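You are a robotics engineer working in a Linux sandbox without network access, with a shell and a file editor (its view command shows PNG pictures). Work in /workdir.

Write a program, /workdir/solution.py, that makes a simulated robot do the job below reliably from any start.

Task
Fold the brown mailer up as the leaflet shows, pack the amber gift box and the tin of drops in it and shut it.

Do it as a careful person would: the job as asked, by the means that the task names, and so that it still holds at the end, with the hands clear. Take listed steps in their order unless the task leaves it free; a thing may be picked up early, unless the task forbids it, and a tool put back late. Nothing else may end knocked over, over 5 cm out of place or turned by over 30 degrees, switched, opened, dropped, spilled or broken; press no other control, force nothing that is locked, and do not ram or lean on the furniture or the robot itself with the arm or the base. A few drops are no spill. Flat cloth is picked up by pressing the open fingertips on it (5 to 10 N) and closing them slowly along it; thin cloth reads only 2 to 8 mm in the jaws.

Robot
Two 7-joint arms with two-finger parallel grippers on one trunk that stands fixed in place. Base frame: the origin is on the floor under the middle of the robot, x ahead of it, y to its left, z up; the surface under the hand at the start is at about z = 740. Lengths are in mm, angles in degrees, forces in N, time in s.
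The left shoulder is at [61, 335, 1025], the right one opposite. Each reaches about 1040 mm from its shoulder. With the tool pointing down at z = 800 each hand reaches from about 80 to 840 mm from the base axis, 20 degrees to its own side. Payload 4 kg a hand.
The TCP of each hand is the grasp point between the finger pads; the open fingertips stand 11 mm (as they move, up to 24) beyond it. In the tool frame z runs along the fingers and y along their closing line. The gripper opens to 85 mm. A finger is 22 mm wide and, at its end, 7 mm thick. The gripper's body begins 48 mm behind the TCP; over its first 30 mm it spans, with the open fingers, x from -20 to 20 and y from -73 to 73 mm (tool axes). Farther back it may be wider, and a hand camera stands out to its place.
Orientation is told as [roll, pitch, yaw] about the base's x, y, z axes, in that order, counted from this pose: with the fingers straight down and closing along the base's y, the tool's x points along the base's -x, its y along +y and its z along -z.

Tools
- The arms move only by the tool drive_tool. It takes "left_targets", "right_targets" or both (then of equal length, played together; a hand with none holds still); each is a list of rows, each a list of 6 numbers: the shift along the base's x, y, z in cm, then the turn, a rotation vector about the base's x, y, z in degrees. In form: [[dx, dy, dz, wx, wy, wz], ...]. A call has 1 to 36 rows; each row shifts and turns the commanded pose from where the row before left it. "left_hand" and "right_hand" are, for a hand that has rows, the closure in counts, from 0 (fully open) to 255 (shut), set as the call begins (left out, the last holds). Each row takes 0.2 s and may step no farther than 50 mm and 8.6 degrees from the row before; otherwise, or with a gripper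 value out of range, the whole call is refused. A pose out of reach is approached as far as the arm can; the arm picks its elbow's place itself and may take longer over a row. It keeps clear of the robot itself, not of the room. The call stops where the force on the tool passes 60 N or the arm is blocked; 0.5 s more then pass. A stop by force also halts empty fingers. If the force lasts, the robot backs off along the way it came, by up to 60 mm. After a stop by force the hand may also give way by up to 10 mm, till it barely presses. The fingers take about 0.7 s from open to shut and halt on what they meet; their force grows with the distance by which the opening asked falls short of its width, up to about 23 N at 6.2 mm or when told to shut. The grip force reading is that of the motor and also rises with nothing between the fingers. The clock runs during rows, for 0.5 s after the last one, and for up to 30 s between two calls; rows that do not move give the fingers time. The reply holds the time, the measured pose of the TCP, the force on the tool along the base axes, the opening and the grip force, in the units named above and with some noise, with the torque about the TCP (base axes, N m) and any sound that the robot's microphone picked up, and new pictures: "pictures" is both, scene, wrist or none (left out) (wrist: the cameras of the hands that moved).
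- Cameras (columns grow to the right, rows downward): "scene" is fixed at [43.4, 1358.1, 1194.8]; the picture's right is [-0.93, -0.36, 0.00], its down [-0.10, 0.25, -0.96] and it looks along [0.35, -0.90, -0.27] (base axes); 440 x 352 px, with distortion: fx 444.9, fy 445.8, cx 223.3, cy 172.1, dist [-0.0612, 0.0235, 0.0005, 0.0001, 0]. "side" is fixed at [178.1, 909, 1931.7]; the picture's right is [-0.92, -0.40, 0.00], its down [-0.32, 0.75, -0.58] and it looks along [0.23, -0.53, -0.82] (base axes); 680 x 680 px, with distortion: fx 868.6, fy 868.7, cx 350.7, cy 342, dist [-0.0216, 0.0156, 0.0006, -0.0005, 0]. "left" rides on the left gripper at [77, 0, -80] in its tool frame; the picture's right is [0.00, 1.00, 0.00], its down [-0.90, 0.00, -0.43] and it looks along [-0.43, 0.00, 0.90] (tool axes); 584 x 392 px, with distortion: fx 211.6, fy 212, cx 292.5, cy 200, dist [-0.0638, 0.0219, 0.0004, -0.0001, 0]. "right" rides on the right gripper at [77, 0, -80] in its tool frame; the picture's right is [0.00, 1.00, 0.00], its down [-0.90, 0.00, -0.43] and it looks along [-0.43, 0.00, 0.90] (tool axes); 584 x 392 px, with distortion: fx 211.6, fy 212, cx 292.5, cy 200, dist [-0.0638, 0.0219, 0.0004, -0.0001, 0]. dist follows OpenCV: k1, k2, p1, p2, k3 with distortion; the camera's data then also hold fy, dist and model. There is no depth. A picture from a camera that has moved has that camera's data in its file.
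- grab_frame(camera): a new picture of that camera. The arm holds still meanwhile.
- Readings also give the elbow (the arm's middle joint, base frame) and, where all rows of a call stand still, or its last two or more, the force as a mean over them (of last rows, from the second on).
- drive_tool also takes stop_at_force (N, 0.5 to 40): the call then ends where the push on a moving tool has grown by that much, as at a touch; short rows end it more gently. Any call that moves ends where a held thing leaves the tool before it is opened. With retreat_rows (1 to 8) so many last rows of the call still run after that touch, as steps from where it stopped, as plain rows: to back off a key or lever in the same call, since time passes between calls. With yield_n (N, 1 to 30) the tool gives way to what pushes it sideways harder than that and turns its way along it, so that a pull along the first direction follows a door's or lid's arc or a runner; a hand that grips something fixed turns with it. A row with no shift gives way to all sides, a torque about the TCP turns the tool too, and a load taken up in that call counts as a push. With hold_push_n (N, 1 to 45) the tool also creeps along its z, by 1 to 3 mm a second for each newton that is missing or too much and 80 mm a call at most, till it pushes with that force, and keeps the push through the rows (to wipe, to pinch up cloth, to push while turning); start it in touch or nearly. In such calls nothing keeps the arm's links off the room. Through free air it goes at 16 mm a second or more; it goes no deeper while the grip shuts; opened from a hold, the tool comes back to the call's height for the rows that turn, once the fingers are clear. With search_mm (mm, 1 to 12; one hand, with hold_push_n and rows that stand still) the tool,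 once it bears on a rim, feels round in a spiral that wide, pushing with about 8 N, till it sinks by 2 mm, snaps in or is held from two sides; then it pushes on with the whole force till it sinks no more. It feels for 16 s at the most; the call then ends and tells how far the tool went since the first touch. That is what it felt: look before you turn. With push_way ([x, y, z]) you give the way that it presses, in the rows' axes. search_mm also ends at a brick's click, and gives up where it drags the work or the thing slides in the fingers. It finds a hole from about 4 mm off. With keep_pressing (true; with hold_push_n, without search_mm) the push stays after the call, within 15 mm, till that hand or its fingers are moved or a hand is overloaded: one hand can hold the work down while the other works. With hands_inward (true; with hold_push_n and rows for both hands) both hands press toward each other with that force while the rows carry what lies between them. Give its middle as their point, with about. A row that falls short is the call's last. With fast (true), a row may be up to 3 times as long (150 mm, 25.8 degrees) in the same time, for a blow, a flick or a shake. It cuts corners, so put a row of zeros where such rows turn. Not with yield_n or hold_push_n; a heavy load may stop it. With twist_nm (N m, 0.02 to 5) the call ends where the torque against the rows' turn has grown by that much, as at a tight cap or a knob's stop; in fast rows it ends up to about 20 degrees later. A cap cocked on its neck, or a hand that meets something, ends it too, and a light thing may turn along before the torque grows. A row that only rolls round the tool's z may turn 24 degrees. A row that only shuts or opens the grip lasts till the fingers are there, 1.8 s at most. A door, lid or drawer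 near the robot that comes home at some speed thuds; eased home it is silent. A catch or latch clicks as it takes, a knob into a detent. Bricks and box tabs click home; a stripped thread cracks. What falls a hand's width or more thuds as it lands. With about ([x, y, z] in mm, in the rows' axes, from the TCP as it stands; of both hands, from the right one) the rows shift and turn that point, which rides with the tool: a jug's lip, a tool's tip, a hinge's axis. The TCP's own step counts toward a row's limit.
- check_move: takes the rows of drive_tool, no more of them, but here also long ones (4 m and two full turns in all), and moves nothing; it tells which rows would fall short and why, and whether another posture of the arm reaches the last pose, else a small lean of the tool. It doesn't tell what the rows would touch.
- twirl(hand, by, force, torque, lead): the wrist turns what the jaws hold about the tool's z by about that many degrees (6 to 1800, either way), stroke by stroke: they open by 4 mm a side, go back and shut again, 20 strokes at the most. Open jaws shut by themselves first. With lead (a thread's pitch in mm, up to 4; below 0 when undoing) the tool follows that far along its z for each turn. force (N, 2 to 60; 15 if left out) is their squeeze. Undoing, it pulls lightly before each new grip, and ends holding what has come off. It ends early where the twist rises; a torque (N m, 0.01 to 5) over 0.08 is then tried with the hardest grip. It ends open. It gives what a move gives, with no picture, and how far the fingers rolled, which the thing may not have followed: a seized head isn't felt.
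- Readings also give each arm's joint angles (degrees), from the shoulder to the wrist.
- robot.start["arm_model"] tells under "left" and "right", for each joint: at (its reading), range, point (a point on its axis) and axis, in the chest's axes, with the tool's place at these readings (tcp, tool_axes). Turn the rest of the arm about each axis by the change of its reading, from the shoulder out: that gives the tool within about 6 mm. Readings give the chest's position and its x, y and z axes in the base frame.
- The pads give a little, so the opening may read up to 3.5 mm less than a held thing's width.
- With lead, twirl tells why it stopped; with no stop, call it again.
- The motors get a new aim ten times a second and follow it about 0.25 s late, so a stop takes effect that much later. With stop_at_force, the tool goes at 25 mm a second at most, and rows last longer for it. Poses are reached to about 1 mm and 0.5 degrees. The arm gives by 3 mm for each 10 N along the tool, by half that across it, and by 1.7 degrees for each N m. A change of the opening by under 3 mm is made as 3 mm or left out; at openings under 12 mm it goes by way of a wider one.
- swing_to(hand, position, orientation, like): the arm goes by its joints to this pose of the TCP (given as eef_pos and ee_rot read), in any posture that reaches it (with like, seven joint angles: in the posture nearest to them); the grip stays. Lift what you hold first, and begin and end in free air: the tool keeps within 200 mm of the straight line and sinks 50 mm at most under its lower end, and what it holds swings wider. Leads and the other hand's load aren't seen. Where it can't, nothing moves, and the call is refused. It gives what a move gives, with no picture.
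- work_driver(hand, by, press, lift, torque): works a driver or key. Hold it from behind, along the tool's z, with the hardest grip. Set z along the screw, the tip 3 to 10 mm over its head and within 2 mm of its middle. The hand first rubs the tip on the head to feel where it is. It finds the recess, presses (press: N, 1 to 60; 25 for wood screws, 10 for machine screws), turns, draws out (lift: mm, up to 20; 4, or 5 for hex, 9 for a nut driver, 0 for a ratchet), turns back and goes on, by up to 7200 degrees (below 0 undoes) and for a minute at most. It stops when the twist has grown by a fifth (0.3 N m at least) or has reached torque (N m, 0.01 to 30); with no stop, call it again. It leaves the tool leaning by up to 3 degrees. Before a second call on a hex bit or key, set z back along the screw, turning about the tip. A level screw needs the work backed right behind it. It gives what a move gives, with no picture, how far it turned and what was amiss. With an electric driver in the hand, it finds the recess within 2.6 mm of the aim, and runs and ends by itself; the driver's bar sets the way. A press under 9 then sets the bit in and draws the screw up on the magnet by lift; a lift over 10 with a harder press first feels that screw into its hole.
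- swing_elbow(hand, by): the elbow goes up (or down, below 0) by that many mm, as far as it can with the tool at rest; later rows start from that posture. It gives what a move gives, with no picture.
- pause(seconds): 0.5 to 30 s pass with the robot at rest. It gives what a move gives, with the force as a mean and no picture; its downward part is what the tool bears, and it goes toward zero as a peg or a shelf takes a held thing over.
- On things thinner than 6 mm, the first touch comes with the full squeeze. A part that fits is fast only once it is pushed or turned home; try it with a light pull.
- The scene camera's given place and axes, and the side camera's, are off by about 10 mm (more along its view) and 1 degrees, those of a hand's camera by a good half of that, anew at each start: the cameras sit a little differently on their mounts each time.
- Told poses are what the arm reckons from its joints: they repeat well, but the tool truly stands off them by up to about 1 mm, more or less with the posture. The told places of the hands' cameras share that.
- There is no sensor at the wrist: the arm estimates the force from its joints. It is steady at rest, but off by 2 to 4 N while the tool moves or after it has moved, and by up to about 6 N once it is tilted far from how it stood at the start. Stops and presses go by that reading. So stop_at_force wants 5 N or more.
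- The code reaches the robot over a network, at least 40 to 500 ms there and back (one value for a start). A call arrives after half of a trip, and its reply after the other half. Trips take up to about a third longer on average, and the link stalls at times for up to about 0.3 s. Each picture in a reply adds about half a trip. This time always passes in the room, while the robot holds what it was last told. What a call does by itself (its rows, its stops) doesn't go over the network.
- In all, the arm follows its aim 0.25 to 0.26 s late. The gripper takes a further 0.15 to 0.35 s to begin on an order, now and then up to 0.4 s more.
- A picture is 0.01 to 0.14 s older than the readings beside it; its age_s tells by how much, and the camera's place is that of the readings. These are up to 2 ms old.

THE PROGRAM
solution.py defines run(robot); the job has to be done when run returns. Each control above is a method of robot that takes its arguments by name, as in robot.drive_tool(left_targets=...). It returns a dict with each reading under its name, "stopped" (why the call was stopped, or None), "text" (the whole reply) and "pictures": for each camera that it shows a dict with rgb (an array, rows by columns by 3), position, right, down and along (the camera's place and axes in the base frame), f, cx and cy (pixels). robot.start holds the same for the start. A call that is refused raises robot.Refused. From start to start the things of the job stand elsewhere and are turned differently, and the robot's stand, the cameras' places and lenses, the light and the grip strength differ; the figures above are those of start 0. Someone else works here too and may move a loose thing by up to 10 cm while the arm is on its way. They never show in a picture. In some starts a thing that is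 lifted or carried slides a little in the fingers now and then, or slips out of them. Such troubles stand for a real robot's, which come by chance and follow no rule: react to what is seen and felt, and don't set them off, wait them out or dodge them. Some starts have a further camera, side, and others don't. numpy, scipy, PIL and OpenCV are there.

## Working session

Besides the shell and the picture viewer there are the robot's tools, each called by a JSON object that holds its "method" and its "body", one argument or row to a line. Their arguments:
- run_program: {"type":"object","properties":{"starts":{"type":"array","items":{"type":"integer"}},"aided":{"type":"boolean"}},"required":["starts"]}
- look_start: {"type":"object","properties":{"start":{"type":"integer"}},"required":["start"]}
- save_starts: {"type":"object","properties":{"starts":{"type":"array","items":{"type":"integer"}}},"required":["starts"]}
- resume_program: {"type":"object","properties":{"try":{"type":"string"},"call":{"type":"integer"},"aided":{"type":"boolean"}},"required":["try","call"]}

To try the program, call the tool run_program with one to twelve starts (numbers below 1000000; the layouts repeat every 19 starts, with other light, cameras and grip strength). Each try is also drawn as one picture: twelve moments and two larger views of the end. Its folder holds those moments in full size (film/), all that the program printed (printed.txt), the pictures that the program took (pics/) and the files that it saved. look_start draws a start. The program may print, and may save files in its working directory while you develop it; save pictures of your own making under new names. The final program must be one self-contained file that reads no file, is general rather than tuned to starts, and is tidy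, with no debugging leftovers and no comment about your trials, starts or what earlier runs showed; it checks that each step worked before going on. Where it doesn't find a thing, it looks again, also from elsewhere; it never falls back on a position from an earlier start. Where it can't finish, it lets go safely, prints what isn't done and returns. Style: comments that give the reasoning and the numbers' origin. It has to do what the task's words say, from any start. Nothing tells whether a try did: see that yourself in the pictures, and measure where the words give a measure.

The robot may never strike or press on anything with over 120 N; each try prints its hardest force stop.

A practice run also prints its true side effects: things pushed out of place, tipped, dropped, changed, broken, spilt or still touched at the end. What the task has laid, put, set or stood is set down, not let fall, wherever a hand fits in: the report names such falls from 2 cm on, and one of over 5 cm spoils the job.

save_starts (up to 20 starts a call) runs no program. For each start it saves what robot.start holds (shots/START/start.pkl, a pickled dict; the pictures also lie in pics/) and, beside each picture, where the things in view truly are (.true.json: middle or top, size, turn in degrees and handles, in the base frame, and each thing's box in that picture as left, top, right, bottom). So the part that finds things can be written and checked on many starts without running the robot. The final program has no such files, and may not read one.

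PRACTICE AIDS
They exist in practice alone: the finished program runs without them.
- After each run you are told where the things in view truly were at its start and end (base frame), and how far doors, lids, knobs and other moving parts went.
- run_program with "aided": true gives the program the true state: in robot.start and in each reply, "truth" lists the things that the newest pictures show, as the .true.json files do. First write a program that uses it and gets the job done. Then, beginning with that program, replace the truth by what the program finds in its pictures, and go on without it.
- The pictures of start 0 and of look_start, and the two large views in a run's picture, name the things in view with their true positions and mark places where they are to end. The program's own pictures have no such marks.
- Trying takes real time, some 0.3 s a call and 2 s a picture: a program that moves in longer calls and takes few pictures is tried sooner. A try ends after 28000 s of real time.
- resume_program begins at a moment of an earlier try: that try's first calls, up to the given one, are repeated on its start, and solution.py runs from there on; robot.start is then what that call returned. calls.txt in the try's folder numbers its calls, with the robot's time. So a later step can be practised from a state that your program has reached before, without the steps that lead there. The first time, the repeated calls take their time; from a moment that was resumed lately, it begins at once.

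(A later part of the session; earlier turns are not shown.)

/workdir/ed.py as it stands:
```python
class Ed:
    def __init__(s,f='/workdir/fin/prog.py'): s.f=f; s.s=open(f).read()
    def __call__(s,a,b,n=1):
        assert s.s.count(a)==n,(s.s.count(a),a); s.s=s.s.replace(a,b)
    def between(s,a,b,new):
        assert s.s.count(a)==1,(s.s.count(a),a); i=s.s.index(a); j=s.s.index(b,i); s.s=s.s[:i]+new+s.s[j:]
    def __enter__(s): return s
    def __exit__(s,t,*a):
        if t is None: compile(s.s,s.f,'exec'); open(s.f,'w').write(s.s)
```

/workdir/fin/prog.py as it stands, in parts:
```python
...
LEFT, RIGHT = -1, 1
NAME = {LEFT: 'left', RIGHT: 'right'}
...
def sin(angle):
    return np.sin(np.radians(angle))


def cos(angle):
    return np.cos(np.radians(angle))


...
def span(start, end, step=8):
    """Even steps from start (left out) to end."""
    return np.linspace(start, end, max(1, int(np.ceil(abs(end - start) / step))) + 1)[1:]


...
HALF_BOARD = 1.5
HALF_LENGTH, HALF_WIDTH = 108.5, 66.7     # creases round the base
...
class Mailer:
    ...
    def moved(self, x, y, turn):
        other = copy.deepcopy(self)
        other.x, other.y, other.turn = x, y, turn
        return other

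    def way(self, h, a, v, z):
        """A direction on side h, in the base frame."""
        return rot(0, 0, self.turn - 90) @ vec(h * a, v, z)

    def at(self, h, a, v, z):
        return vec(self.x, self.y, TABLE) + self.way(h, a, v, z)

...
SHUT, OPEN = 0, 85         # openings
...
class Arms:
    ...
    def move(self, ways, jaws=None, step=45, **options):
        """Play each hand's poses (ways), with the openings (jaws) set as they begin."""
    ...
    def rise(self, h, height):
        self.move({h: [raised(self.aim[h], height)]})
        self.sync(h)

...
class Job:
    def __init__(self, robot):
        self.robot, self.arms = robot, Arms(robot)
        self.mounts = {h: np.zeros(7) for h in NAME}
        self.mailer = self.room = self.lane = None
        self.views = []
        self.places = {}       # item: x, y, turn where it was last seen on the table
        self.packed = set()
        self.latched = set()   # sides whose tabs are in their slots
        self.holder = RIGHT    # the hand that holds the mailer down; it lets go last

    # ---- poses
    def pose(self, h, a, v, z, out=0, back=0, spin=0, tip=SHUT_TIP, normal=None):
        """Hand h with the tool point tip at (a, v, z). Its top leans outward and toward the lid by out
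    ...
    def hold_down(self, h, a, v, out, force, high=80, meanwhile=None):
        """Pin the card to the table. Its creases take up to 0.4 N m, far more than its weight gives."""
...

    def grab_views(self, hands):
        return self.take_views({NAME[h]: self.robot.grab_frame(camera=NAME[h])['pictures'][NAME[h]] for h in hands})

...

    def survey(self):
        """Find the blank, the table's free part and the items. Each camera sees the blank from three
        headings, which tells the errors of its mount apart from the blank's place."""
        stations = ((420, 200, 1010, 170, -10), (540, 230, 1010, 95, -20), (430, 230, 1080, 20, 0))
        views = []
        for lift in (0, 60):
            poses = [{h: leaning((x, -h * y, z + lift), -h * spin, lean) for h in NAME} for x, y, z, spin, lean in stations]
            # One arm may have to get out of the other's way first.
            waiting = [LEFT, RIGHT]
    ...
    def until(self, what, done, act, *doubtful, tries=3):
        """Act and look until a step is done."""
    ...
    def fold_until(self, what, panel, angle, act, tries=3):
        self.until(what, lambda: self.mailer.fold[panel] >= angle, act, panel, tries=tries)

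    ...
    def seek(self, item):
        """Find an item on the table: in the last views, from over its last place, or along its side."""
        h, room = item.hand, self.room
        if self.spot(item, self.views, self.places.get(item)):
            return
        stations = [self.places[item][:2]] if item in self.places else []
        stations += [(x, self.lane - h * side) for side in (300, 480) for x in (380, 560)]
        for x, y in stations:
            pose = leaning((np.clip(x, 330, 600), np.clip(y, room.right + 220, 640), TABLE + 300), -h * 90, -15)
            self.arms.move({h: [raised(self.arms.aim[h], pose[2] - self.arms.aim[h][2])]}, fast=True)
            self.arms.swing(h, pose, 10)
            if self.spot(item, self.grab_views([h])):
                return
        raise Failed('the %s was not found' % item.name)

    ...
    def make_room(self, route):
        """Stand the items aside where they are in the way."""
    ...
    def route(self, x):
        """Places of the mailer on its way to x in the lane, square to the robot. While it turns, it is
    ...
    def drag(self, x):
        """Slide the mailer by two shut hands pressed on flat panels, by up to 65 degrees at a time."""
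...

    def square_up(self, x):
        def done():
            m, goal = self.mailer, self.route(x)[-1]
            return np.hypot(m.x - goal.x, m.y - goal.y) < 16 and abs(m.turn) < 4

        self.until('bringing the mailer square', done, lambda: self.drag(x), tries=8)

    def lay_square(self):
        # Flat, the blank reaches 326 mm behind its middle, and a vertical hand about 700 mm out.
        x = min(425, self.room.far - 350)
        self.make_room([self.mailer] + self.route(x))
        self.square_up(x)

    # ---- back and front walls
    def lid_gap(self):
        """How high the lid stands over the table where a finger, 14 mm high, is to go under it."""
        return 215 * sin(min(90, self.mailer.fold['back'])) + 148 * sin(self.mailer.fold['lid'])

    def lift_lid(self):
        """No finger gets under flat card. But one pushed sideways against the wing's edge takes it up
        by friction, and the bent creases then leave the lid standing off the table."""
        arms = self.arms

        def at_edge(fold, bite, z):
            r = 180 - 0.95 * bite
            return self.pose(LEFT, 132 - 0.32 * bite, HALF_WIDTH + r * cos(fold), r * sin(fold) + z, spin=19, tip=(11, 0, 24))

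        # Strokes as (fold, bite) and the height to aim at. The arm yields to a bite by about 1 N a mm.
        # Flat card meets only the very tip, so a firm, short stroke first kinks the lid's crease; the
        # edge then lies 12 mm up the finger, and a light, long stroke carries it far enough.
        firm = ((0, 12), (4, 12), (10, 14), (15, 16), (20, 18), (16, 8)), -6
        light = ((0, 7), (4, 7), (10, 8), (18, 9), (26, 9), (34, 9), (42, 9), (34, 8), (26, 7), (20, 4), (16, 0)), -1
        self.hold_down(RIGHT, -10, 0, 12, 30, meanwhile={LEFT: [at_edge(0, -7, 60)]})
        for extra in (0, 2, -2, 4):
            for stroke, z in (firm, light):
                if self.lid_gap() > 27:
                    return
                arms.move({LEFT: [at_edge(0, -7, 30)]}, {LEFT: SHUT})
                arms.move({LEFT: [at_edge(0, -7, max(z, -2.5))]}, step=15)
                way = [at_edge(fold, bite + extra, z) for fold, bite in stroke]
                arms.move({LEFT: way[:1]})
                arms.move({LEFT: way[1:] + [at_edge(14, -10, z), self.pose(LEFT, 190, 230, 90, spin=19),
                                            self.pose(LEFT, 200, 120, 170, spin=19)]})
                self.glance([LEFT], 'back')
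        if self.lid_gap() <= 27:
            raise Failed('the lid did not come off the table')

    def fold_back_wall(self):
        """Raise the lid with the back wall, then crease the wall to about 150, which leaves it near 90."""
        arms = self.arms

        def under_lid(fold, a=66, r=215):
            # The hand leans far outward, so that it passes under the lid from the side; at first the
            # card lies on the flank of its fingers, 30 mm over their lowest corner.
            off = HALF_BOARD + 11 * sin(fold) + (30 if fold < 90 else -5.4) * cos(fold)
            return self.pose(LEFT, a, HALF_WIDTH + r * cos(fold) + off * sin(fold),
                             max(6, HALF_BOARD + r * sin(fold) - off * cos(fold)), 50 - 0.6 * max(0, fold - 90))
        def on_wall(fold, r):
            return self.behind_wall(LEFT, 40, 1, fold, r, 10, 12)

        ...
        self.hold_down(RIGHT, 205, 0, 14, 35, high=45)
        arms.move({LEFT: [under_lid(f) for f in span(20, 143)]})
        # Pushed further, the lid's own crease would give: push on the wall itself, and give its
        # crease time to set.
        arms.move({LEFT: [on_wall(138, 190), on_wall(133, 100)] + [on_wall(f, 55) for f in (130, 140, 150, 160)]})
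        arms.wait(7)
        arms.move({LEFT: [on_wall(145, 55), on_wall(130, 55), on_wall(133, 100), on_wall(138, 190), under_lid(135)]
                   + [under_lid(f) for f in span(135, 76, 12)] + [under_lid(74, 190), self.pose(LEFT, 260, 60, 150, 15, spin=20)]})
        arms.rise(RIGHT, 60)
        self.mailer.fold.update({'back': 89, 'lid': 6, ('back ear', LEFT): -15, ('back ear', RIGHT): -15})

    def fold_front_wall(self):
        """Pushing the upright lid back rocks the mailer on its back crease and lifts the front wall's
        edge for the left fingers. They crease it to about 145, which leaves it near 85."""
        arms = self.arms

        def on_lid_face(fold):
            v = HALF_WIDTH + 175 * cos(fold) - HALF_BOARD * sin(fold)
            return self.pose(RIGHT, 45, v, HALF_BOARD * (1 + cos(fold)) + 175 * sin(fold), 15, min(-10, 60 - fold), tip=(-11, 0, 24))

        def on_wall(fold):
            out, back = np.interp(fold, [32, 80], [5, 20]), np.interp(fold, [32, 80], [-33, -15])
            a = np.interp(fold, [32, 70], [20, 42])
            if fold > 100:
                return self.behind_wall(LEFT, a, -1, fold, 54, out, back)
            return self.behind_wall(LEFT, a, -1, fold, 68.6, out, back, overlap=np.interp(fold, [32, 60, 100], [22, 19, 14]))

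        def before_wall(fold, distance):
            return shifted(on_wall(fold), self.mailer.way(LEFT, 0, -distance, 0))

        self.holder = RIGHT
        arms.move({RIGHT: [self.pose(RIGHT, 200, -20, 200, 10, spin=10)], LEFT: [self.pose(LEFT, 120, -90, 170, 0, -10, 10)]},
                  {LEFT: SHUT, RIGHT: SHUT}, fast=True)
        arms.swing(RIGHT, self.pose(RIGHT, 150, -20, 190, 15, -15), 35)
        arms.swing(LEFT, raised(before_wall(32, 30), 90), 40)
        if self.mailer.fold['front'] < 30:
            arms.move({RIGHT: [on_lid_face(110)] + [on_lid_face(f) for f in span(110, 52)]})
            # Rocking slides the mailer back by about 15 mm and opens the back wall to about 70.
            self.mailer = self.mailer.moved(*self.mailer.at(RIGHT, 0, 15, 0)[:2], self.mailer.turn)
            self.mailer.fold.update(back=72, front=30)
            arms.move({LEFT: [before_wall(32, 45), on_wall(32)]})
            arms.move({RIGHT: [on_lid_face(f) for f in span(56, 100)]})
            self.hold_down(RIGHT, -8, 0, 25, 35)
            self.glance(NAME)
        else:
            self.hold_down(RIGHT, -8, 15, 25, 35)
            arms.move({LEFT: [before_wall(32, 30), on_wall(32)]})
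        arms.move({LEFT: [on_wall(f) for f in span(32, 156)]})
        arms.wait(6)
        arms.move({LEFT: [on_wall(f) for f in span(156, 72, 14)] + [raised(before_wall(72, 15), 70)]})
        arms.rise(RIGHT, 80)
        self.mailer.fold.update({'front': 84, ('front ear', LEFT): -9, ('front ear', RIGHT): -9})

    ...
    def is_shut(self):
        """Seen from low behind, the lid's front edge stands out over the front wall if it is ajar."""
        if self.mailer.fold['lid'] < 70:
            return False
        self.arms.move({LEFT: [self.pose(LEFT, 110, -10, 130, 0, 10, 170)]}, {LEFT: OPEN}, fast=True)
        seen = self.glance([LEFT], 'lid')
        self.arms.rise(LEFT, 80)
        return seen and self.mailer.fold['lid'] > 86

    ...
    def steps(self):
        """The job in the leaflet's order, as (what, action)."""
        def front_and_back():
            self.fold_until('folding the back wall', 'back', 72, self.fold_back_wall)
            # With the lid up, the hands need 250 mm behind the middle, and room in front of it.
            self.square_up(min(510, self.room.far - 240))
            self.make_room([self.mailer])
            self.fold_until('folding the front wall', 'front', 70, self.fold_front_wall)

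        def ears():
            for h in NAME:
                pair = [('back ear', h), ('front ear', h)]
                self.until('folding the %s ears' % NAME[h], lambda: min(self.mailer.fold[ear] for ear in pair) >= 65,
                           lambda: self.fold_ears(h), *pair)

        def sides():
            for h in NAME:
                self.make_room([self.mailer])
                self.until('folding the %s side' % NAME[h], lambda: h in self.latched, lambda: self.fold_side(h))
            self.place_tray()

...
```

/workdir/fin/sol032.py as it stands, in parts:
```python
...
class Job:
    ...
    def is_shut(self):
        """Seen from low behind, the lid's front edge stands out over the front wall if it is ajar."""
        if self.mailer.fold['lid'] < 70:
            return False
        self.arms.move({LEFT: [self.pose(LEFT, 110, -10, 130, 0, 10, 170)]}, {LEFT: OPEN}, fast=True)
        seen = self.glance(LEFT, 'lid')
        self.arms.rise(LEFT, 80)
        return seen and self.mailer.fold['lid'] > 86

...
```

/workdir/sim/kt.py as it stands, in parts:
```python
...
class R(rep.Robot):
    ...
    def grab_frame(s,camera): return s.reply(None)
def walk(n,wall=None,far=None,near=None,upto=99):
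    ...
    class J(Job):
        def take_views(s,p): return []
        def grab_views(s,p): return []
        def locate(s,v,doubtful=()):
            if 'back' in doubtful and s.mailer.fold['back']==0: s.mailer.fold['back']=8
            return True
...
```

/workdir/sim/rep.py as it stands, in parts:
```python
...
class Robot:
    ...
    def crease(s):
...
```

{"method": "run_program", "body": {
  "starts": [38,53,52,63],
  "aided": true
}}

```text
start 38: the program ran to its end; ended at 229 s after 93 calls; force stops 0; side effects: none; picture: runs/035_start38/film.png
truly, at the start (base frame, mm): brown mailer middle [480.0, 166.0, 741.0], turned -58.0 degrees; amber gift box middle [483.0, 561.0, 751.0], turned 50.0 degrees; brown mailer inside top [483.0, 168.0, 743.0], turned -58.0 degrees; tin of drops middle [533.0, -177.0, 750.0], turned 60.0 degrees; brown mailer right front ear middle [467.0, -1.0, 741.0], turned to -0.0 degrees (shut 90.0, open 0.0); brown mailer front wall middle [395.0, 113.0, 741.0], turned to 0.0 degrees (shut 90.0, open 0.0); brown mailer right outer wall middle [555.0, 45.0, 741.0], turned to 0.0 degrees (shut 90.0, open 0.0); brown mailer right wall top middle [575.0, 13.0, 741.0], turned to 0.0 degrees (shut 90.0, open 0.0); brown mailer right inner wall middle [595.0, -18.0, 741.0], turned to 0.0 degrees (shut 90.0, open 0.0); brown mailer left front ear middle [324.0, 228.0, 741.0], turned to -0.0 degrees (shut 90.0, open 0.0); brown mailer left back ear middle [493.0, 333.0, 741.0], turned to 0.0 degrees (shut 90.0, open 0.0); brown mailer left inner wall middle [365.0, 350.0, 741.0], turned to 0.0 degrees (shut 90.0, open 0.0); brown mailer right back ear middle [636.0, 104.0, 741.0], turned to 0.0 degrees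 (shut 90.0, open 0.0); brown mailer left outer wall middle [405.0, 287.0, 741.0], turned to 0.0 degrees (shut 90.0, open 0.0); brown mailer back wall middle [565.0, 219.0, 741.0], turned to -0.0 degrees (shut 90.0, open 0.0); brown mailer left wall top middle [385.0, 318.0, 741.0], turned to 0.0 degrees (shut 90.0, open 0.0)
truly, at the end (base frame, mm): brown mailer middle [527.0, 38.0, 741.0], turned -88.0 degrees; amber gift box middle [483.0, 561.0, 751.0], turned 50.0 degrees; brown mailer inside top [531.0, 38.0, 743.0], turned -88.0 degrees; tin of drops middle [550.0, -386.0, 750.0], turned 61.0 degrees; brown mailer left lid wing middle [614.0, 164.0, 873.0], turned to 1.2 degrees (shut 90.0, open 0.0); brown mailer right lid wing middle [624.0, -81.0, 873.0], turned to 1.0 degrees (shut 90.0, open 0.0); brown mailer tuck flap middle [630.0, 42.0, 966.0], turned to 0.9 degrees (shut 90.0, open 0.0); brown mailer right front ear middle [457.0, -100.0, 773.0], turned to 0.7 degrees (shut 90.0, open 0.0); brown mailer lid middle [619.0, 41.0, 872.0], turned to 8.6 degrees (shut 90.0, open 0.0); brown mailer left back ear middle [606.0, 175.0, 771.0], turned to -16.4 degrees (shut 90.0, open 0.0); brown mailer right back ear middle [616.0, -93.0, 771.0], turned to -16.3 degrees (shut 90.0, open 0.0); brown mailer left front ear middle [447.0, 170.0, 773.0], turned to 0.0 degrees (shut 90.0, open 0.0); brown mailer right wall top middle [534.0, -142.0, 742.0], turned to -0.0 degrees (shut 90.0, open 0.0); brown mailer right inner wall middle [535.0, -179.0, 742.0], turned to 0.1 degrees (shut 90.0, open 0.0); brown mailer left inner wall middle [519.0, 254.0, 742.0], turned to 0.0 degrees (shut 90.0, open 0.0); brown mailer left wall top middle [521.0, 218.0,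 742.0], turned to -0.0 degrees (shut 90.0, open 0.0)
truly, parts that move: brown mailer right front ear turns from 90 (shut) to 0 (open) degrees: -0 at the start, -0 to 1.3 on the way, 0.7 at the end; brown mailer front wall turns from 90 (shut) to 0 (open) degrees: 0 at the start, 0 to 125.8 on the way, 73.2 at the end; brown mailer right outer wall turns from 90 (shut) to 0 (open) degrees: 0 at the start, 0 to 0.3 on the way, 0 at the end; brown mailer right wall top turns from 90 (shut) to 0 (open) degrees: 0 at the start, -0.4 to 0 on the way, -0 at the end; brown mailer right inner wall turns from 90 (shut) to 0 (open) degrees: 0 at the start, 0 to 0.4 on the way, 0.1 at the end; brown mailer left front ear turns from 90 (shut) to 0 (open) degrees: -0 at the start, -0 to -0 on the way, 0 at the end; brown mailer left back ear turns from 90 (shut) to 0 (open) degrees: 0 at the start, -49.6 to 0 on the way, -16.4 at the end; brown mailer left inner wall turns from 90 (shut) to 0 (open) degrees: 0 at the start, 0 to 0.1 on the way, 0 at the end
done

start 53: the program ran to its end; ended at 264 s after 115 calls; force stops 0; side effects: none; picture: runs/035_start53/film.png
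truly, at the start (base frame, mm): brown mailer middle [542.0, -123.0, 741.0], turned -150.0 degrees; amber gift box middle [596.0, 133.0, 751.0], turned -109.0 degrees; brown mailer inside top [544.0, -127.0, 743.0], turned -150.0 degrees; tin of drops middle [598.0, -536.0, 750.0], turned 175.0 degrees; brown mailer left front ear middle [610.0, 30.0, 741.0], turned to -0.0 degrees (shut 90.0, open 0.0); brown mailer front wall middle [492.0, -36.0, 741.0], turned to 0.0 degrees (shut 90.0, open 0.0); brown mailer left outer wall middle [666.0, -52.0, 741.0], turned to 0.0 degrees (shut 90.0, open 0.0); brown mailer left wall top middle [698.0, -34.0, 741.0], turned to 0.0 degrees (shut 90.0, open 0.0); brown mailer right lid wing middle [535.0, -358.0, 741.0], turned to 0.0 degrees (shut 90.0, open 0.0); brown mailer left inner wall middle [730.0, -16.0, 741.0], turned to 0.0 degrees (shut 90.0, open 0.0); brown mailer right back ear middle [474.0, -276.0, 741.0], turned to 0.0 degrees (shut 90.0, open 0.0); brown mailer right front ear middle [376.0, -104.0, 741.0], turned to -0.0 degrees (shut 90.0, open 0.0); brown mailer lid middle [641.0, -296.0, 741.0], turned to 0.0 degrees (shut 90.0, open 0.0); brown mailer tuck flap middle [688.0, -379.0, 741.0], turned to -0.0 degrees (shut 90.0, open 0.0); brown mailer right wall top middle [386.0, -213.0, 741.0], turned to 0.0 degrees (shut 90.0, open 0.0); brown mailer back wall middle [592.0, -211.0, 741.0], turned to -0.0 degrees (shut 90.0, open 0.0)
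truly, at the end (base frame, mm): brown mailer middle [584.0, 26.0, 741.0], turned -75.0 degrees; amber gift box middle [600.0, 475.0, 751.0], turned -109.0 degrees; brown mailer inside top [588.0, 28.0, 743.0], turned -75.0 degrees; tin of drops middle [598.0, -536.0, 750.0], turned 175.0 degrees; brown mailer left lid wing middle [634.0, 167.0, 874.0], turned to 1.2 degrees (shut 90.0, open 0.0); brown mailer right lid wing middle [700.0, -69.0, 874.0], turned to 0.1 degrees (shut 90.0, open 0.0); brown mailer tuck flap middle [673.0, 51.0, 968.0], turned to 1.0 degrees (shut 90.0, open 0.0); brown mailer right front ear middle [551.0, -123.0, 774.0], turned to -0.8 degrees (shut 90.0, open 0.0); brown mailer left back ear middle [629.0, 177.0, 771.0], turned to -19.2 degrees (shut 90.0, open 0.0); brown mailer lid middle [667.0, 49.0, 873.0], turned to 8.7 degrees (shut 90.0, open 0.0); brown mailer left front ear middle [479.0, 138.0, 774.0], turned to -0.8 degrees (shut 90.0, open 0.0); brown mailer left inner wall middle [527.0, 235.0, 742.0], turned to 0.0 degrees (shut 90.0, open 0.0); brown mailer left wall top middle [536.0, 200.0, 742.0], turned to -0.0 degrees (shut 90.0, open 0.0); brown mailer left outer wall middle [546.0, 164.0, 742.0], turned to 0.0 degrees (shut 90.0, open 0.0); brown mailer right wall top middle [632.0, -147.0, 742.0], turned to -0.0 degrees (shut 90.0, open 0.0); brown mailer right outer wall middle [622.0, -111.0, 742.0], turned to 0.0 degrees (shut 90.0, open 0.0)
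truly, parts that move: brown mailer left front ear turns from 90 (shut) to 0 (open) degrees: -0 at the start, -9.5 to 0.2 on the way, -0.8 at the end; brown mailer front wall turns from 90 (shut) to 0 (open) degrees: 0 at the start, 0 to 139.5 on the way, 81.8 at the end; brown mailer left outer wall turns from 90 (shut) to 0 (open) degrees: 0 at the start, 0 to 0.7 on the way, 0 at the end; brown mailer left wall top turns from 90 (shut) to 0 (open) degrees: 0 at the start, -0.1 to 0 on the way, -0 at the end; brown mailer right lid wing turns from 90 (shut) to 0 (open) degrees: 0 at the start, 0 to 0.1 on the way, 0.1 at the end; brown mailer left inner wall turns from 90 (shut) to 0 (open) degrees: 0 at the start, 0 to 0.1 on the way, 0 at the end; brown mailer right back ear turns from 90 (shut) to 0 (open) degrees: 0 at the start, -56.8 to 0.1 on the way, -19.2 at the end; brown mailer right front ear turns from 90 (shut) to 0 (open) degrees: -0 at the start, -9.5 to 1.3 on the way, -0.8 at the end
done

start 52: the program ran to its end; ended at 221 s after 100 calls; force stops 0; side effects: none; picture: runs/035_start52/film.png
truly, at the start (base frame, mm): brown mailer middle [435.0, -157.0, 741.0], turned -49.0 degrees; amber gift box middle [272.0, 247.0, 751.0], turned -122.0 degrees; brown mailer inside top [438.0, -155.0, 743.0], turned -49.0 degrees; tin of drops middle [462.0, -532.0, 750.0], turned 100.0 degrees; brown mailer left lid wing middle [504.0, 67.0, 741.0], turned to 0.0 degrees (shut 90.0, open 0.0); brown mailer left back ear middle [420.0, 9.0, 741.0], turned to 0.0 degrees (shut 90.0, open 0.0); brown mailer lid middle [584.0, -25.0, 741.0], turned to 0.0 degrees (shut 90.0, open 0.0); brown mailer back wall middle [510.0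, -91.0, 741.0], turned to -0.0 degrees (shut 90.0, open 0.0); brown mailer left outer wall middle [340.0, -51.0, 741.0], turned to 0.0 degrees (shut 90.0, open 0.0); brown mailer left wall top middle [316.0, -23.0, 741.0], turned to 0.0 degrees (shut 90.0, open 0.0); brown mailer left inner wall middle [291.0, 5.0, 741.0], turned to 0.0 degrees (shut 90.0, open 0.0); brown mailer tuck flap middle [655.0, 38.0, 741.0], turned to -0.0 degrees (shut 90.0, open 0.0); brown mailer left front ear middle [271.0, -122.0, 741.0], turned to -0.0 degrees (shut 90.0, open 0.0); brown mailer right lid wing middle [666.0, -116.0, 741.0], turned to 0.0 degrees (shut 90.0, open 0.0); brown mailer right front ear middle [450.0, -324.0, 741.0], turned to -0.0 degrees (shut 90.0, open 0.0); brown mailer right back ear middle [598.0, -193.0, 741.0], turned to 0.0 degrees (shut 90.0, open 0.0)
truly, at the end (base frame, mm): brown mailer middle [516.0, 43.0, 741.0], turned -89.0 degrees; amber gift box middle [402.0, 477.0, 751.0], turned -122.0 degrees; brown mailer inside top [520.0, 43.0, 743.0], turned -89.0 degrees; tin of drops middle [462.0, -532.0, 750.0], turned 100.0 degrees; brown mailer right lid wing middle [613.0, -78.0, 872.0], turned to 0.0 degrees (shut 90.0, open 0.0); brown mailer left lid wing middle [608.0, 168.0, 872.0], turned to 1.2 degrees (shut 90.0, open 0.0); brown mailer tuck flap middle [622.0, 45.0, 966.0], turned to 0.9 degrees (shut 90.0, open 0.0); brown mailer right front ear middle [447.0, -93.0, 774.0], turned to -0.9 degrees (shut 90.0, open 0.0); brown mailer lid middle [611.0, 45.0, 871.0], turned to 9.9 degrees (shut 90.0, open 0.0); brown mailer right back ear middle [602.0, -89.0, 771.0], turned to -13.8 degrees (shut 90.0, open 0.0); brown mailer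 left front ear middle [441.0, 177.0, 774.0], turned to -0.9 degrees (shut 90.0, open 0.0); brown mailer left back ear middle [597.0, 179.0, 771.0], turned to -13.8 degrees (shut 90.0, open 0.0); brown mailer right wall top middle [520.0, -137.0, 742.0], turned to -0.0 degrees (shut 90.0, open 0.0); brown mailer right inner wall middle [521.0, -173.0, 742.0], turned to 0.0 degrees (shut 90.0, open 0.0); brown mailer left inner wall middle [512.0, 260.0, 742.0], turned to 0.1 degrees (shut 90.0, open 0.0); brown mailer left wall top middle [513.0, 223.0, 742.0], turned to -0.1 degrees (shut 90.0, open 0.0)
truly, parts that move: brown mailer left lid wing turns from 90 (shut) to 0 (open) degrees: 0 at the start, 0 to 1.2 on the way, 1.2 at the end; brown mailer left back ear turns from 90 (shut) to 0 (open) degrees: 0 at the start, -44.6 to 0.1 on the way, -13.8 at the end; brown mailer lid turns from 90 (shut) to 0 (open) degrees: 0 at the start, 0 to 23.8 on the way, 9.9 at the end; brown mailer back wall turns from 90 (shut) to 0 (open) degrees: -0 at the start, -0 to 152.6 on the way, 73 at the end; brown mailer left outer wall turns from 90 (shut) to 0 (open) degrees: 0 at the start, 0 to 0.6 on the way, 0 at the end; brown mailer left wall top turns from 90 (shut) to 0 (open) degrees: 0 at the start, -0.1 to 0 on the way, -0.1 at the end; brown mailer left inner wall turns from 90 (shut) to 0 (open) degrees: 0 at the start, 0 to 0.1 on the way, 0.1 at the end; brown mailer tuck flap turns from 90 (shut) to 0 (open) degrees: -0 at the start, -0 to 1.4 on the way, 0.9 at the end
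done

start 63: the program ran to its end; ended at 218 s after 92 calls; force stops 0; side effects: none; picture: runs/035_start63/film.png
truly, at the start (base frame, mm): brown mailer middle [501.0, 87.0, 741.0], turned -111.0 degrees; amber gift box middle [612.0, 449.0, 751.0], turned -163.0 degrees; brown mailer inside top [505.0, 86.0, 743.0], turned -111.0 degrees; tin of drops middle [647.0, -245.0, 750.0], turned -64.0 degrees; brown mailer right back ear middle [545.0, -75.0, 741.0], turned to 0.0 degrees (shut 90.0, open 0.0); brown mailer right wall top middle [436.0, -80.0, 741.0], turned to 0.0 degrees (shut 90.0, open 0.0); brown mailer right outer wall middle [449.0, -46.0, 741.0], turned to 0.0 degrees (shut 90.0, open 0.0); brown mailer right lid wing middle [643.0, -100.0, 741.0], turned to 0.0 degrees (shut 90.0, open 0.0); brown mailer right inner wall middle [422.0, -115.0, 741.0], turned to 0.0 degrees (shut 90.0, open 0.0); brown mailer left front ear middle [458.0, 249.0, 741.0], turned to -0.0 degrees (shut 90.0, open 0.0); brown mailer left outer wall middle [554.0, 220.0, 741.0], turned to 0.0 degrees (shut 90.0, open 0.0); brown mailer left wall top middle [567.0, 255.0, 741.0], turned to 0.0 degrees (shut 90.0, open 0.0); brown mailer back wall middle [595.0, 50.0, 741.0], turned to -0.0 degrees (shut 90.0, open 0.0); brown mailer left inner wall middle [581.0, 289.0, 741.0], turned to 0.0 degrees (shut 90.0, open 0.0); brown mailer lid middle [687.0, 14.0, 741.0], turned to 0.0 degrees (shut 90.0, open 0.0); brown mailer right front ear middle [360.0, -2.0, 741.0], turned to -0.0 degrees (shut 90.0, open 0.0)
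truly, at the end (base frame, mm): brown mailer middle [521.0, 43.0, 741.0], turned -90.0 degrees; amber gift box middle [612.0, 449.0, 751.0], turned -163.0 degrees; brown mailer inside top [525.0, 43.0, 743.0], turned -90.0 degrees; tin of drops middle [600.0, -388.0, 750.0], turned -63.0 degrees; brown mailer right lid wing middle [617.0, -80.0, 872.0], turned to 0.0 degrees (shut 90.0, open 0.0); brown mailer left lid wing middle [616.0, 166.0, 872.0], turned to 1.2 degrees (shut 90.0, open 0.0); brown mailer tuck flap middle [631.0, 43.0, 965.0], turned to 0.9 degrees (shut 90.0, open 0.0); brown mailer right front ear middle [450.0, -92.0, 774.0], turned to -0.7 degrees (shut 90.0, open 0.0); brown mailer left front ear middle [449.0, 178.0, 774.0], turned to -0.7 degrees (shut 90.0, open 0.0); brown mailer lid middle [616.0, 43.0, 871.0], turned to 5.6 degrees (shut 90.0, open 0.0); brown mailer right back ear middle [604.0, -91.0, 771.0], turned to -14.8 degrees (shut 90.0, open 0.0); brown mailer left back ear middle [603.0, 177.0, 771.0], turned to -14.8 degrees (shut 90.0, open 0.0); brown mailer left inner wall middle [521.0, 260.0, 742.0], turned to 0.1 degrees (shut 90.0, open 0.0); brown mailer left wall top middle [521.0, 223.0, 742.0], turned to -0.1 degrees (shut 90.0, open 0.0); brown mailer right wall top middle [522.0, -137.0, 742.0], turned to -0.0 degrees (shut 90.0, open 0.0); brown mailer right inner wall middle [522.0, -174.0, 742.0], turned to 0.0 degrees (shut 90.0, open 0.0)
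truly, parts that move: brown mailer right back ear turns from 90 (shut) to 0 (open) degrees: 0 at the start, -46.2 to 0 on the way, -14.8 at the end; brown mailer right wall top turns from 90 (shut) to 0 (open) degrees: 0 at the start, -0.5 to 0 on the way, -0 at the end; brown mailer right outer wall turns from 90 (shut) to 0 (open) degrees: 0 at the start, 0 to 0.5 on the way, 0 at the end; brown mailer right lid wing turns from 90 (shut) to 0 (open) degrees: 0 at the start, 0 to 0 on the way, 0 at the end; brown mailer right inner wall turns from 90 (shut) to 0 (open) degrees: 0 at the start, 0 to 0.5 on the way, 0 at the end; brown mailer left front ear turns from 90 (shut) to 0 (open) degrees: -0 at the start, -7.9 to -0 on the way, -0.7 at the end; brown mailer left outer wall turns from 90 (shut) to 0 (open) degrees: 0 at the start, 0 to 0.7 on the way, 0 at the end; brown mailer left wall top turns from 90 (shut) to 0 (open) degrees: 0 at the start, -0.1 to 0 on the way, -0.1 at the end
done
```

```bash
cd /workdir; for s in 38 53 52 63; do echo == $s; sed -n '/=== step 2/,$p' runs/035_start$s/log.txt | grep -E "SEE|=[-0-9]|@|PRINT|STOP|REFUSED|reach" | sed 's/cpu.*//; s/ w[-0-9.]*\/[-0-9.]*//' | cut -c1-130; done
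```

```text
== 38
   SEE True [-0.6 -0.5 -0.4] ?B=1(0) 
43 [104] lift_lid:1002  lid=6 R31
   SEE True [-0.6 -0.4 -0.3] ?B=1(-0) 
48 [113] lift_lid:1002 @413,46,1  R31
   SEE True [-0.3 -0.4 -0.1] ?B=1(-0) 
53 [124] lift_lid:1002  B=4 R30
   SEE True [-0.3 -0.7 -0.1] ?B=5(4) 
58 [132] fold_back_wall:1027  lid=9 R29
59 [137] fold_back_wall:1028 @415,46,-1 B=16 R30
64 [148] fold_back_wall:1032  lid=22 R35
65 [151] fold_back_wall:1035  B=142 lid=11 LBe=-7 RBe=-7 L29 R35
66 [158] fold_back_wall:1036/pause  B=154 LBe=-50 RBe=-50 L11 R35
67 [165] fold_back_wall:1037  B=93 LBe=-22 RBe=-22 R35
   SEE True [ 0.3 -1.3 -0. ] ?B=94(93) 
74 [179] drag:956 @497,46,1  R12
   SEE True [-0.4 -0.9 -0.2] 
80 [197] fold_front_wall:1067 @524,40,5 B=69 RBe=-11 
83 [204] hold_down:621  LBe=-13 
84 [205] hold_down:622 @528,41,5 F=17 B=74 LBe=-16 RBe=-16 R11
   SEE True [5.3 2.3 1.2] RBe=-23(-16) 
88 [212] fold_front_wall:1078 @533,40,2 F=125 L55 R35
90 [221] fold_front_wall:1080  F=73 R38
91 [223] fold_front_wall:1081 @527,38,2  
   SEE True [ 0.5 -1.6  0.3] ?F=74(73) 
PRINT done
== 53
   SEE True [-1.7  1.1 -0.4] ?B=3(-0) 
54 [117] lift_lid:1002  lid=8 R31
   SEE True [-2.1  1.3 -0.3] ?B=5(1) lid=2(8) 
59 [124] lift_lid:1002 @444,47,-1  R33
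   SEE True [-2.7  1.4  0.1] ?B=6(2) lid=2(8) 
64 [133] fold_back_wall:1027  B=3 R30
65 [138] fold_back_wall:1028 @447,47,-3 B=22 R30
70 [149] fold_back_wall:1032  lid=21 R38
71 [151] fold_back_wall:1035  B=142 lid=12 LBe=-8 RBe=-8 L33 R37
72 [159] fold_back_wall:1036/pause  B=156 LBe=-57 RBe=-57 L11 R38
73 [165] fold_back_wall:1037  B=95 LBe=-26 RBe=-26 R34
   SEE True [-0.3 -0.5 -0.1] ?B=94(95) 
79 [174] drag:956 @504,45,-1  L14 R12
   SEE True [-1.3  0.3 -0.2] 
85 [190] fold_front_wall:1067 @566,24,14 B=71 lid=9 LBe=-17 RBe=-14 
89 [197] hold_down:622  B=75 RBe=-18 R10
   SEE False [-48.3  20.9 -15.2] F=30(0) LBe=-27(-18) RBe=-25(-18) 
   SEE True [-0.8  0.3  0.5] ?F=27(0) LFe=-13(0) 
102 [234] fold_front_wall:1067 @580,25,16 B=69 RBe=-14 
105 [240] hold_down:621  F=4 B=76 LBe=-10 RBe=-11 
106 [242] hold_down:622 @583,26,16 F=24 LBe=-18 RBe=-18 R12
107 [243] hold_down:623  F=29 R38
   SEE True [0.8 8.2 0.6] LBe=-26(-19) 
110 [248] fold_front_wall:1078  F=139 LFe=-8 RFe=-8 L29 R33
112 [258] fold_front_wall:1080  F=82 LFe=-1 RFe=-1 R35
   SEE True [-0.2  0.3  0.6] ?F=81(82) 
PRINT done
== 52
   SEE True [ 0.1 -0.3  0.2] ?B=1(-0) 
44 [105] lift_lid:1002  lid=8 R31
   SEE True [-0.1  1.   0.1] ?B=3(0) 
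   SEE True [0.3 0.4 0.3] ?B=2(-0) 
54 [120] lift_lid:1002  B=3 R31
   SEE True [ 0.5 -0.4  0.4] ?B=4(3) 
60 [132] fold_back_wall:1028  B=15 R31
65 [142] fold_back_wall:1032  lid=24 R36
66 [144] fold_back_wall:1035  B=141 lid=12 LBe=-6 RBe=-6 L33 R36
67 [152] fold_back_wall:1036/pause  B=153 LBe=-45 RBe=-45 L14 R36
68 [158] fold_back_wall:1037  B=92 LBe=-18 RBe=-18 R36
   SEE True [ 0.  -1.  -0.5] ?B=89(92) 
75 [169] drag:956 @476,47,1  L10 R10
   SEE True [-0.8 -0.6 -0.3] B=85(92) 
81 [176] drag:956 @498,45,0  L12 R10
   SEE True [-0.7 -0.   0.4] B=85(92) 
87 [191] fold_front_wall:1067 @515,43,2 B=68 LBe=-11 RBe=-10 
90 [198] hold_down:621  B=71 LBe=-9 
91 [199] hold_down:622  F=25 LBe=-14 RBe=-14 R9
92 [201] hold_down:623  F=28 R37
   SEE True [4.4 5.8 1.4] LBe=-20(-14) RBe=-19(-14) 
95 [205] fold_front_wall:1078  F=137 LFe=-5 RFe=-5 L41 R36
97 [215] fold_front_wall:1080  F=81 LFe=-1 RFe=-1 R36
   SEE True [-0.2 -0.6  0.1] ?F=82(81) 
PRINT done
== 63
   SEE True [0.9 1.4 0.1] ?B=1(-0) 
42 [96] lift_lid:1002  lid=4 R31
   SEE True [0.9 1.8 0.2] ?B=3(2) 
47 [106] lift_lid:1002  B=3 R31
   SEE True [0.2 1.8 0.4] ?B=5(3) 
52 [116] lift_lid:1002  B=7 R31
   SEE True [0.4 1.7 0.4] ?B=8(7) 
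58 [129] fold_back_wall:1028  B=18 R30
63 [140] fold_back_wall:1032  lid=16 R35
64 [142] fold_back_wall:1035  B=141 lid=7 LBe=-6 RBe=-6 L30 R35
65 [150] fold_back_wall:1036/pause  B=153 LBe=-46 RBe=-46 L13 R35
66 [156] fold_back_wall:1037  B=92 LBe=-20 RBe=-20 R34
   SEE True [1.  1.4 0.1] ?B=92(92) 
73 [168] drag:956 @502,44,-1  L12 R11
   SEE True [0.7 0.8 0.7] 
78 [180] fold_front_wall:1065/swing  B=87 
79 [185] fold_front_wall:1067 @518,41,1 B=69 LBe=-13 RBe=-11 
82 [193] hold_down:621  F=3 B=74 LBe=-10 
83 [194] hold_down:622  F=26 LBe=-15 RBe=-15 R10
   SEE True [4.4 7.6 1.3] LBe=-21(-15) RBe=-20(-15) 
87 [201] fold_front_wall:1078 @522,43,0 F=138 LFe=-7 RFe=-7 L36 R32
89 [211] fold_front_wall:1080  F=82 LFe=-1 RFe=-1 R37
   SEE True [1.2 0.5 0.3] ?F=82(81) 
PRINT done
```

```bash
cd /workdir; python3 - <<'E'
from ed import Ed
with Ed() as e:
    e.between("        def at_edge(fold, bite, z):","        if self.lid_gap() <= 27:",'''        def at_edge(fold, bite, z=-6):
            r = 180 - 0.95 * bite
            return self.pose(LEFT, 132 - 0.32 * bite, HALF_WIDTH + r * cos(fold), r * sin(fold) + z, spin=19, tip=(11, 0, 24))

        # The stroke as (fold, bite). The arm yields to a bite by about 1 mm a newton, and rises by a
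        # third of that, hence the low aim. Flat card meets only the very tip and may slip off early,
        # but even then the lid's crease is kinked and the next stroke takes the edge higher up.
        stroke = (4, 12), (10, 14), (15, 16), (20, 17), (26, 14), (32, 12), (38, 11), (30, 9), (22, 5), (16, 0)
        self.hold_down(RIGHT, -10, 0, 12, 30, meanwhile={LEFT: [at_edge(0, -7, 60)]})
        for extra in (0, 0, 2, -2, 4, 0, -4):
            if self.lid_gap() > 27:
                return
            arms.move({LEFT: [at_edge(0, -7, 30)]}, {LEFT: SHUT})
            arms.move({LEFT: [at_edge(0, -7, -2.5)]}, step=15)
            arms.move({LEFT: [at_edge(0, 12 + extra)]})
            arms.move({LEFT: [at_edge(fold, bite + extra) for fold, bite in stroke]
                       + [at_edge(14, -10), self.pose(LEFT, 190, 230, 90, spin=19), self.pose(LEFT, 200, 120, 170, spin=19)]})
            self.glance(LEFT, 'back')
''')
    e.between("    def grab_views(self, hands):","    def survey(self):",'''    def grab_view(self, h):
        return self.take_views(self.robot.grab_frame(camera=NAME[h])['pictures'])

    def glance(self, h, *doubtful):
        """Update the mailer from one hand's camera, wherever that hand stands."""
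        return self.locate(self.grab_view(h), doubtful)

''')
    e("self.grab_views([h])","self.grab_view(h)")
    e("self.glance([LEFT], 'lid')","self.glance(LEFT, 'lid')")
    e('''    def fold_back_wall(self):
        """Raise the lid with the back wall, then crease the wall to about 150, which leaves it near 90."""''','''    def before_lid(self, h, fold):
        """Shut fingers on the inner face of the raised lid, 175 mm from the back wall's crease."""
        v, z = HALF_WIDTH + 175 * cos(fold) - HALF_BOARD * sin(fold), HALF_BOARD * (1 + cos(fold)) + 175 * sin(fold)
        return self.pose(h, 45, v, z, 15, min(-10, 70 - fold), tip=(-11, 0, 24))

    def fold_back_wall(self):
        """Raise the lid with the back wall, then crease the wall to about 150. After that it stays
        wherever it is left between 72 and 92."""''')
    e('''        arms.rise(RIGHT, 60)
        self.mailer.fold.update({'back': 89, 'lid': 6, ('back ear', LEFT): -15, ('back ear', RIGHT): -15})
''','''        # Leave it leaning back. Pushed from upright, the loose mailer would slide away instead of rocking.
        clear = self.pose(LEFT, 200, -30, 190, 15, -20, 10)
        arms.move({LEFT: [clear] + [self.before_lid(LEFT, f) for f in (*span(120, 74), 100)] + [clear]})
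        arms.rise(RIGHT, 60)
        self.mailer.fold.update({'back': 74, 'lid': 8, ('back ear', LEFT): -17, ('back ear', RIGHT): -17})
''')
    e('''        """Pushing the upright lid back rocks''','''        """Pushing the raised lid back rocks''')
    e.between("        def on_lid_face(fold):","        def on_wall(fold):\n            out, back","")
    e.between("            arms.move({RIGHT: [on_lid_face(110)]","        arms.move({LEFT: [on_wall(f) for f in span(32, 156)]})",'''            arms.move({RIGHT: [self.before_lid(RIGHT, f) for f in span(110, 52)]})
            # Rocking slides the mailer back by about 12 mm.
            self.mailer = self.mailer.moved(*self.mailer.at(RIGHT, 0, 12, 0)[:2], self.mailer.turn)
            arms.move({LEFT: [before_wall(32, 42), on_wall(32)]})
            arms.move({RIGHT: [self.before_lid(RIGHT, f) for f in span(56, 100)]})
            self.hold_down(RIGHT, -8, 18, 25, 35)
        else:
            self.hold_down(RIGHT, -8, 18, 25, 35)
            arms.move({LEFT: [before_wall(32, 30), on_wall(32)]})
''')
    e.between("        def front_and_back():","        def ears():",'''        def front_and_back():
            self.fold_until('folding the back wall', 'back', 62, self.fold_back_wall)
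            self.fold_until('folding the front wall', 'front', 70, self.fold_front_wall)

''')
    e('''        self.holder = RIGHT
        arms.move({RIGHT: [self.pose(RIGHT, 200, -20, 200, 10, spin=10)]''','''        self.stand_ready()
        self.holder = RIGHT
        arms.move({RIGHT: [self.pose(RIGHT, 200, -20, 200, 10, spin=10)]''')
    e('''    def square_up(self, x):
        def done():
            m, goal = self.mailer, self.route(x)[-1]
            return np.hypot(m.x - goal.x, m.y - goal.y) < 16 and abs(m.turn) < 4

        self.until('bringing the mailer square', done, lambda: self.drag(x), tries=8)

    def lay_square(self):
        # Flat, the blank reaches 326 mm behind its middle, and a vertical hand about 700 mm out.
        x = min(425, self.room.far - 350)
        self.make_room([self.mailer] + self.route(x))
        self.square_up(x)
''','''    def square_up(self, x, slack=16):
        """Have the mailer square in the lane, within slack of x, and the items out of the way."""
        def done():
            m, goal = self.mailer, self.route(x)[-1]
            return np.hypot(m.x - goal.x, m.y - goal.y) < slack and abs(m.turn) < slack / 4

        self.make_room([self.mailer] + self.route(x))
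        self.until('bringing the mailer square', done, lambda: self.drag(x), tries=8)

    def lay_square(self):
        # Flat, the blank reaches 326 mm behind its middle, and a vertical hand about 700 mm out.
        self.square_up(min(425, self.room.far - 350))

    def stand_ready(self, slack=16):
        # With the lid up, the hands need 240 mm behind the middle, and room in front of it.
        self.square_up(min(510, self.room.far - 240), slack)
''')
    e('''        def ears():
            for h in NAME:
''','''        def ears():
            for h in NAME:
                self.stand_ready(28)
''')
    e('''                self.make_room([self.mailer])
                self.until('folding the %s side\'''','''                self.make_room([self.mailer])
                self.until('folding the %s side\'''')
for f in('kt','pt'):
    with Ed('/workdir/sim/%s.py'%f) as e: e("grab_views","grab_view")
E
cd sim; python3 kt.py 4 0 8 11 15 | cut -c1-150; sed -i "s/^ST={/Job.lay_square=Job.stand_ready=lambda *a:None\nST={/" ks.py; python3 ks.py 440 45 3 back | tail -9;  python3 ks.py 375 45 -3 back | tail -9; python3 ks.py 490 45 0 front | tail;  python3 ks.py 525 80 0 front | tail
```

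```text
== 0 [180, 765, -545] [12, 40, 149, 230] calls 97
   drag:956  !! l j4=140 sw-8..-2
   fold_back_wall:1048<fold_until:754  !! l FAR60/13 j4 sw-40..39 ; l inward -40
   fold_front_wall:1077<fold_until:754  !! l j4=139 sw44..45
== 8 [252, 842, -540] [13, 64, 167, 248] calls 110
   fold_back_wall:1048<fold_until:754  !! l FAR13/8 j4 sw-6..42
   fold_front_wall:1077<fold_until:754  !! l j4=140 sw44..46
== 11 [185, 745, -740] [13, 42, 148, 229] calls 97
   fold_back_wall:1048<fold_until:754  !! l FAR16/4 j4 sw-37..36 ; l inward -37
   fold_front_wall:1077<fold_until:754  !! l j4=140 sw44..45
== 15 [340, 930, -750] [12, 42, 143, 224] calls 95
   fold_back_wall:1048<fold_until:754  !! l FAR28/1 j4 sw-15..45
   fold_front_wall:1077<fold_until:754  !! l j4=139 sw44..45
== back
fold_back_wall:1033                  l sw  63..  73 j7=175         y 425 
fold_back_wall:1034                  l sw  73..  73 j7=174         y 381 
fold_back_wall:1035                  l sw  73..  72 j7=172         y 373 
fold_back_wall:1039                  l sw  71..  30 j7=168         y 210 
fold_back_wall:1048                  l sw  38..  11 FAR30/7 j4     y 132 
reach:562<look:678                   l sw   8..   8 j5=171         y 318 | r sw  24..  16 j7=155         y-401 
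== back
fold_back_wall:1033                  l sw  63..  73 j7=175         y 395 
fold_back_wall:1034                  l sw  72..  72 j7=174         y 351 
fold_back_wall:1035                  l sw  72..  72 j7=172         y 351 
fold_back_wall:1039                  l sw  71..  29 j7=168         y 220 
fold_back_wall:1044                  l sw  38..  40 j7=167         y 132 
fold_back_wall:1048                  l sw  38..  15 FAR26/1 j4     y 132 
reach:562<look:678                   l sw  14..  14 j5=175         y 329 | r sw  26..  19 j4=124         y-425 
== front
fold_front_wall:1072                 l sw  41..  41 j4=138         y  90 
fold_front_wall:1077                 l sw  44..  44 j4=141         y  90 
fold_front_wall:1083                 l sw  44..  43 j4=138         y 108 
== front
fold_front_wall:1072                 l sw  41..  41 j4=140         y 125 
fold_front_wall:1077                 l sw  44..  45 j4=144         y 125 
fold_front_wall:1083                 l sw  45..  43 j4=139         y 143 
```

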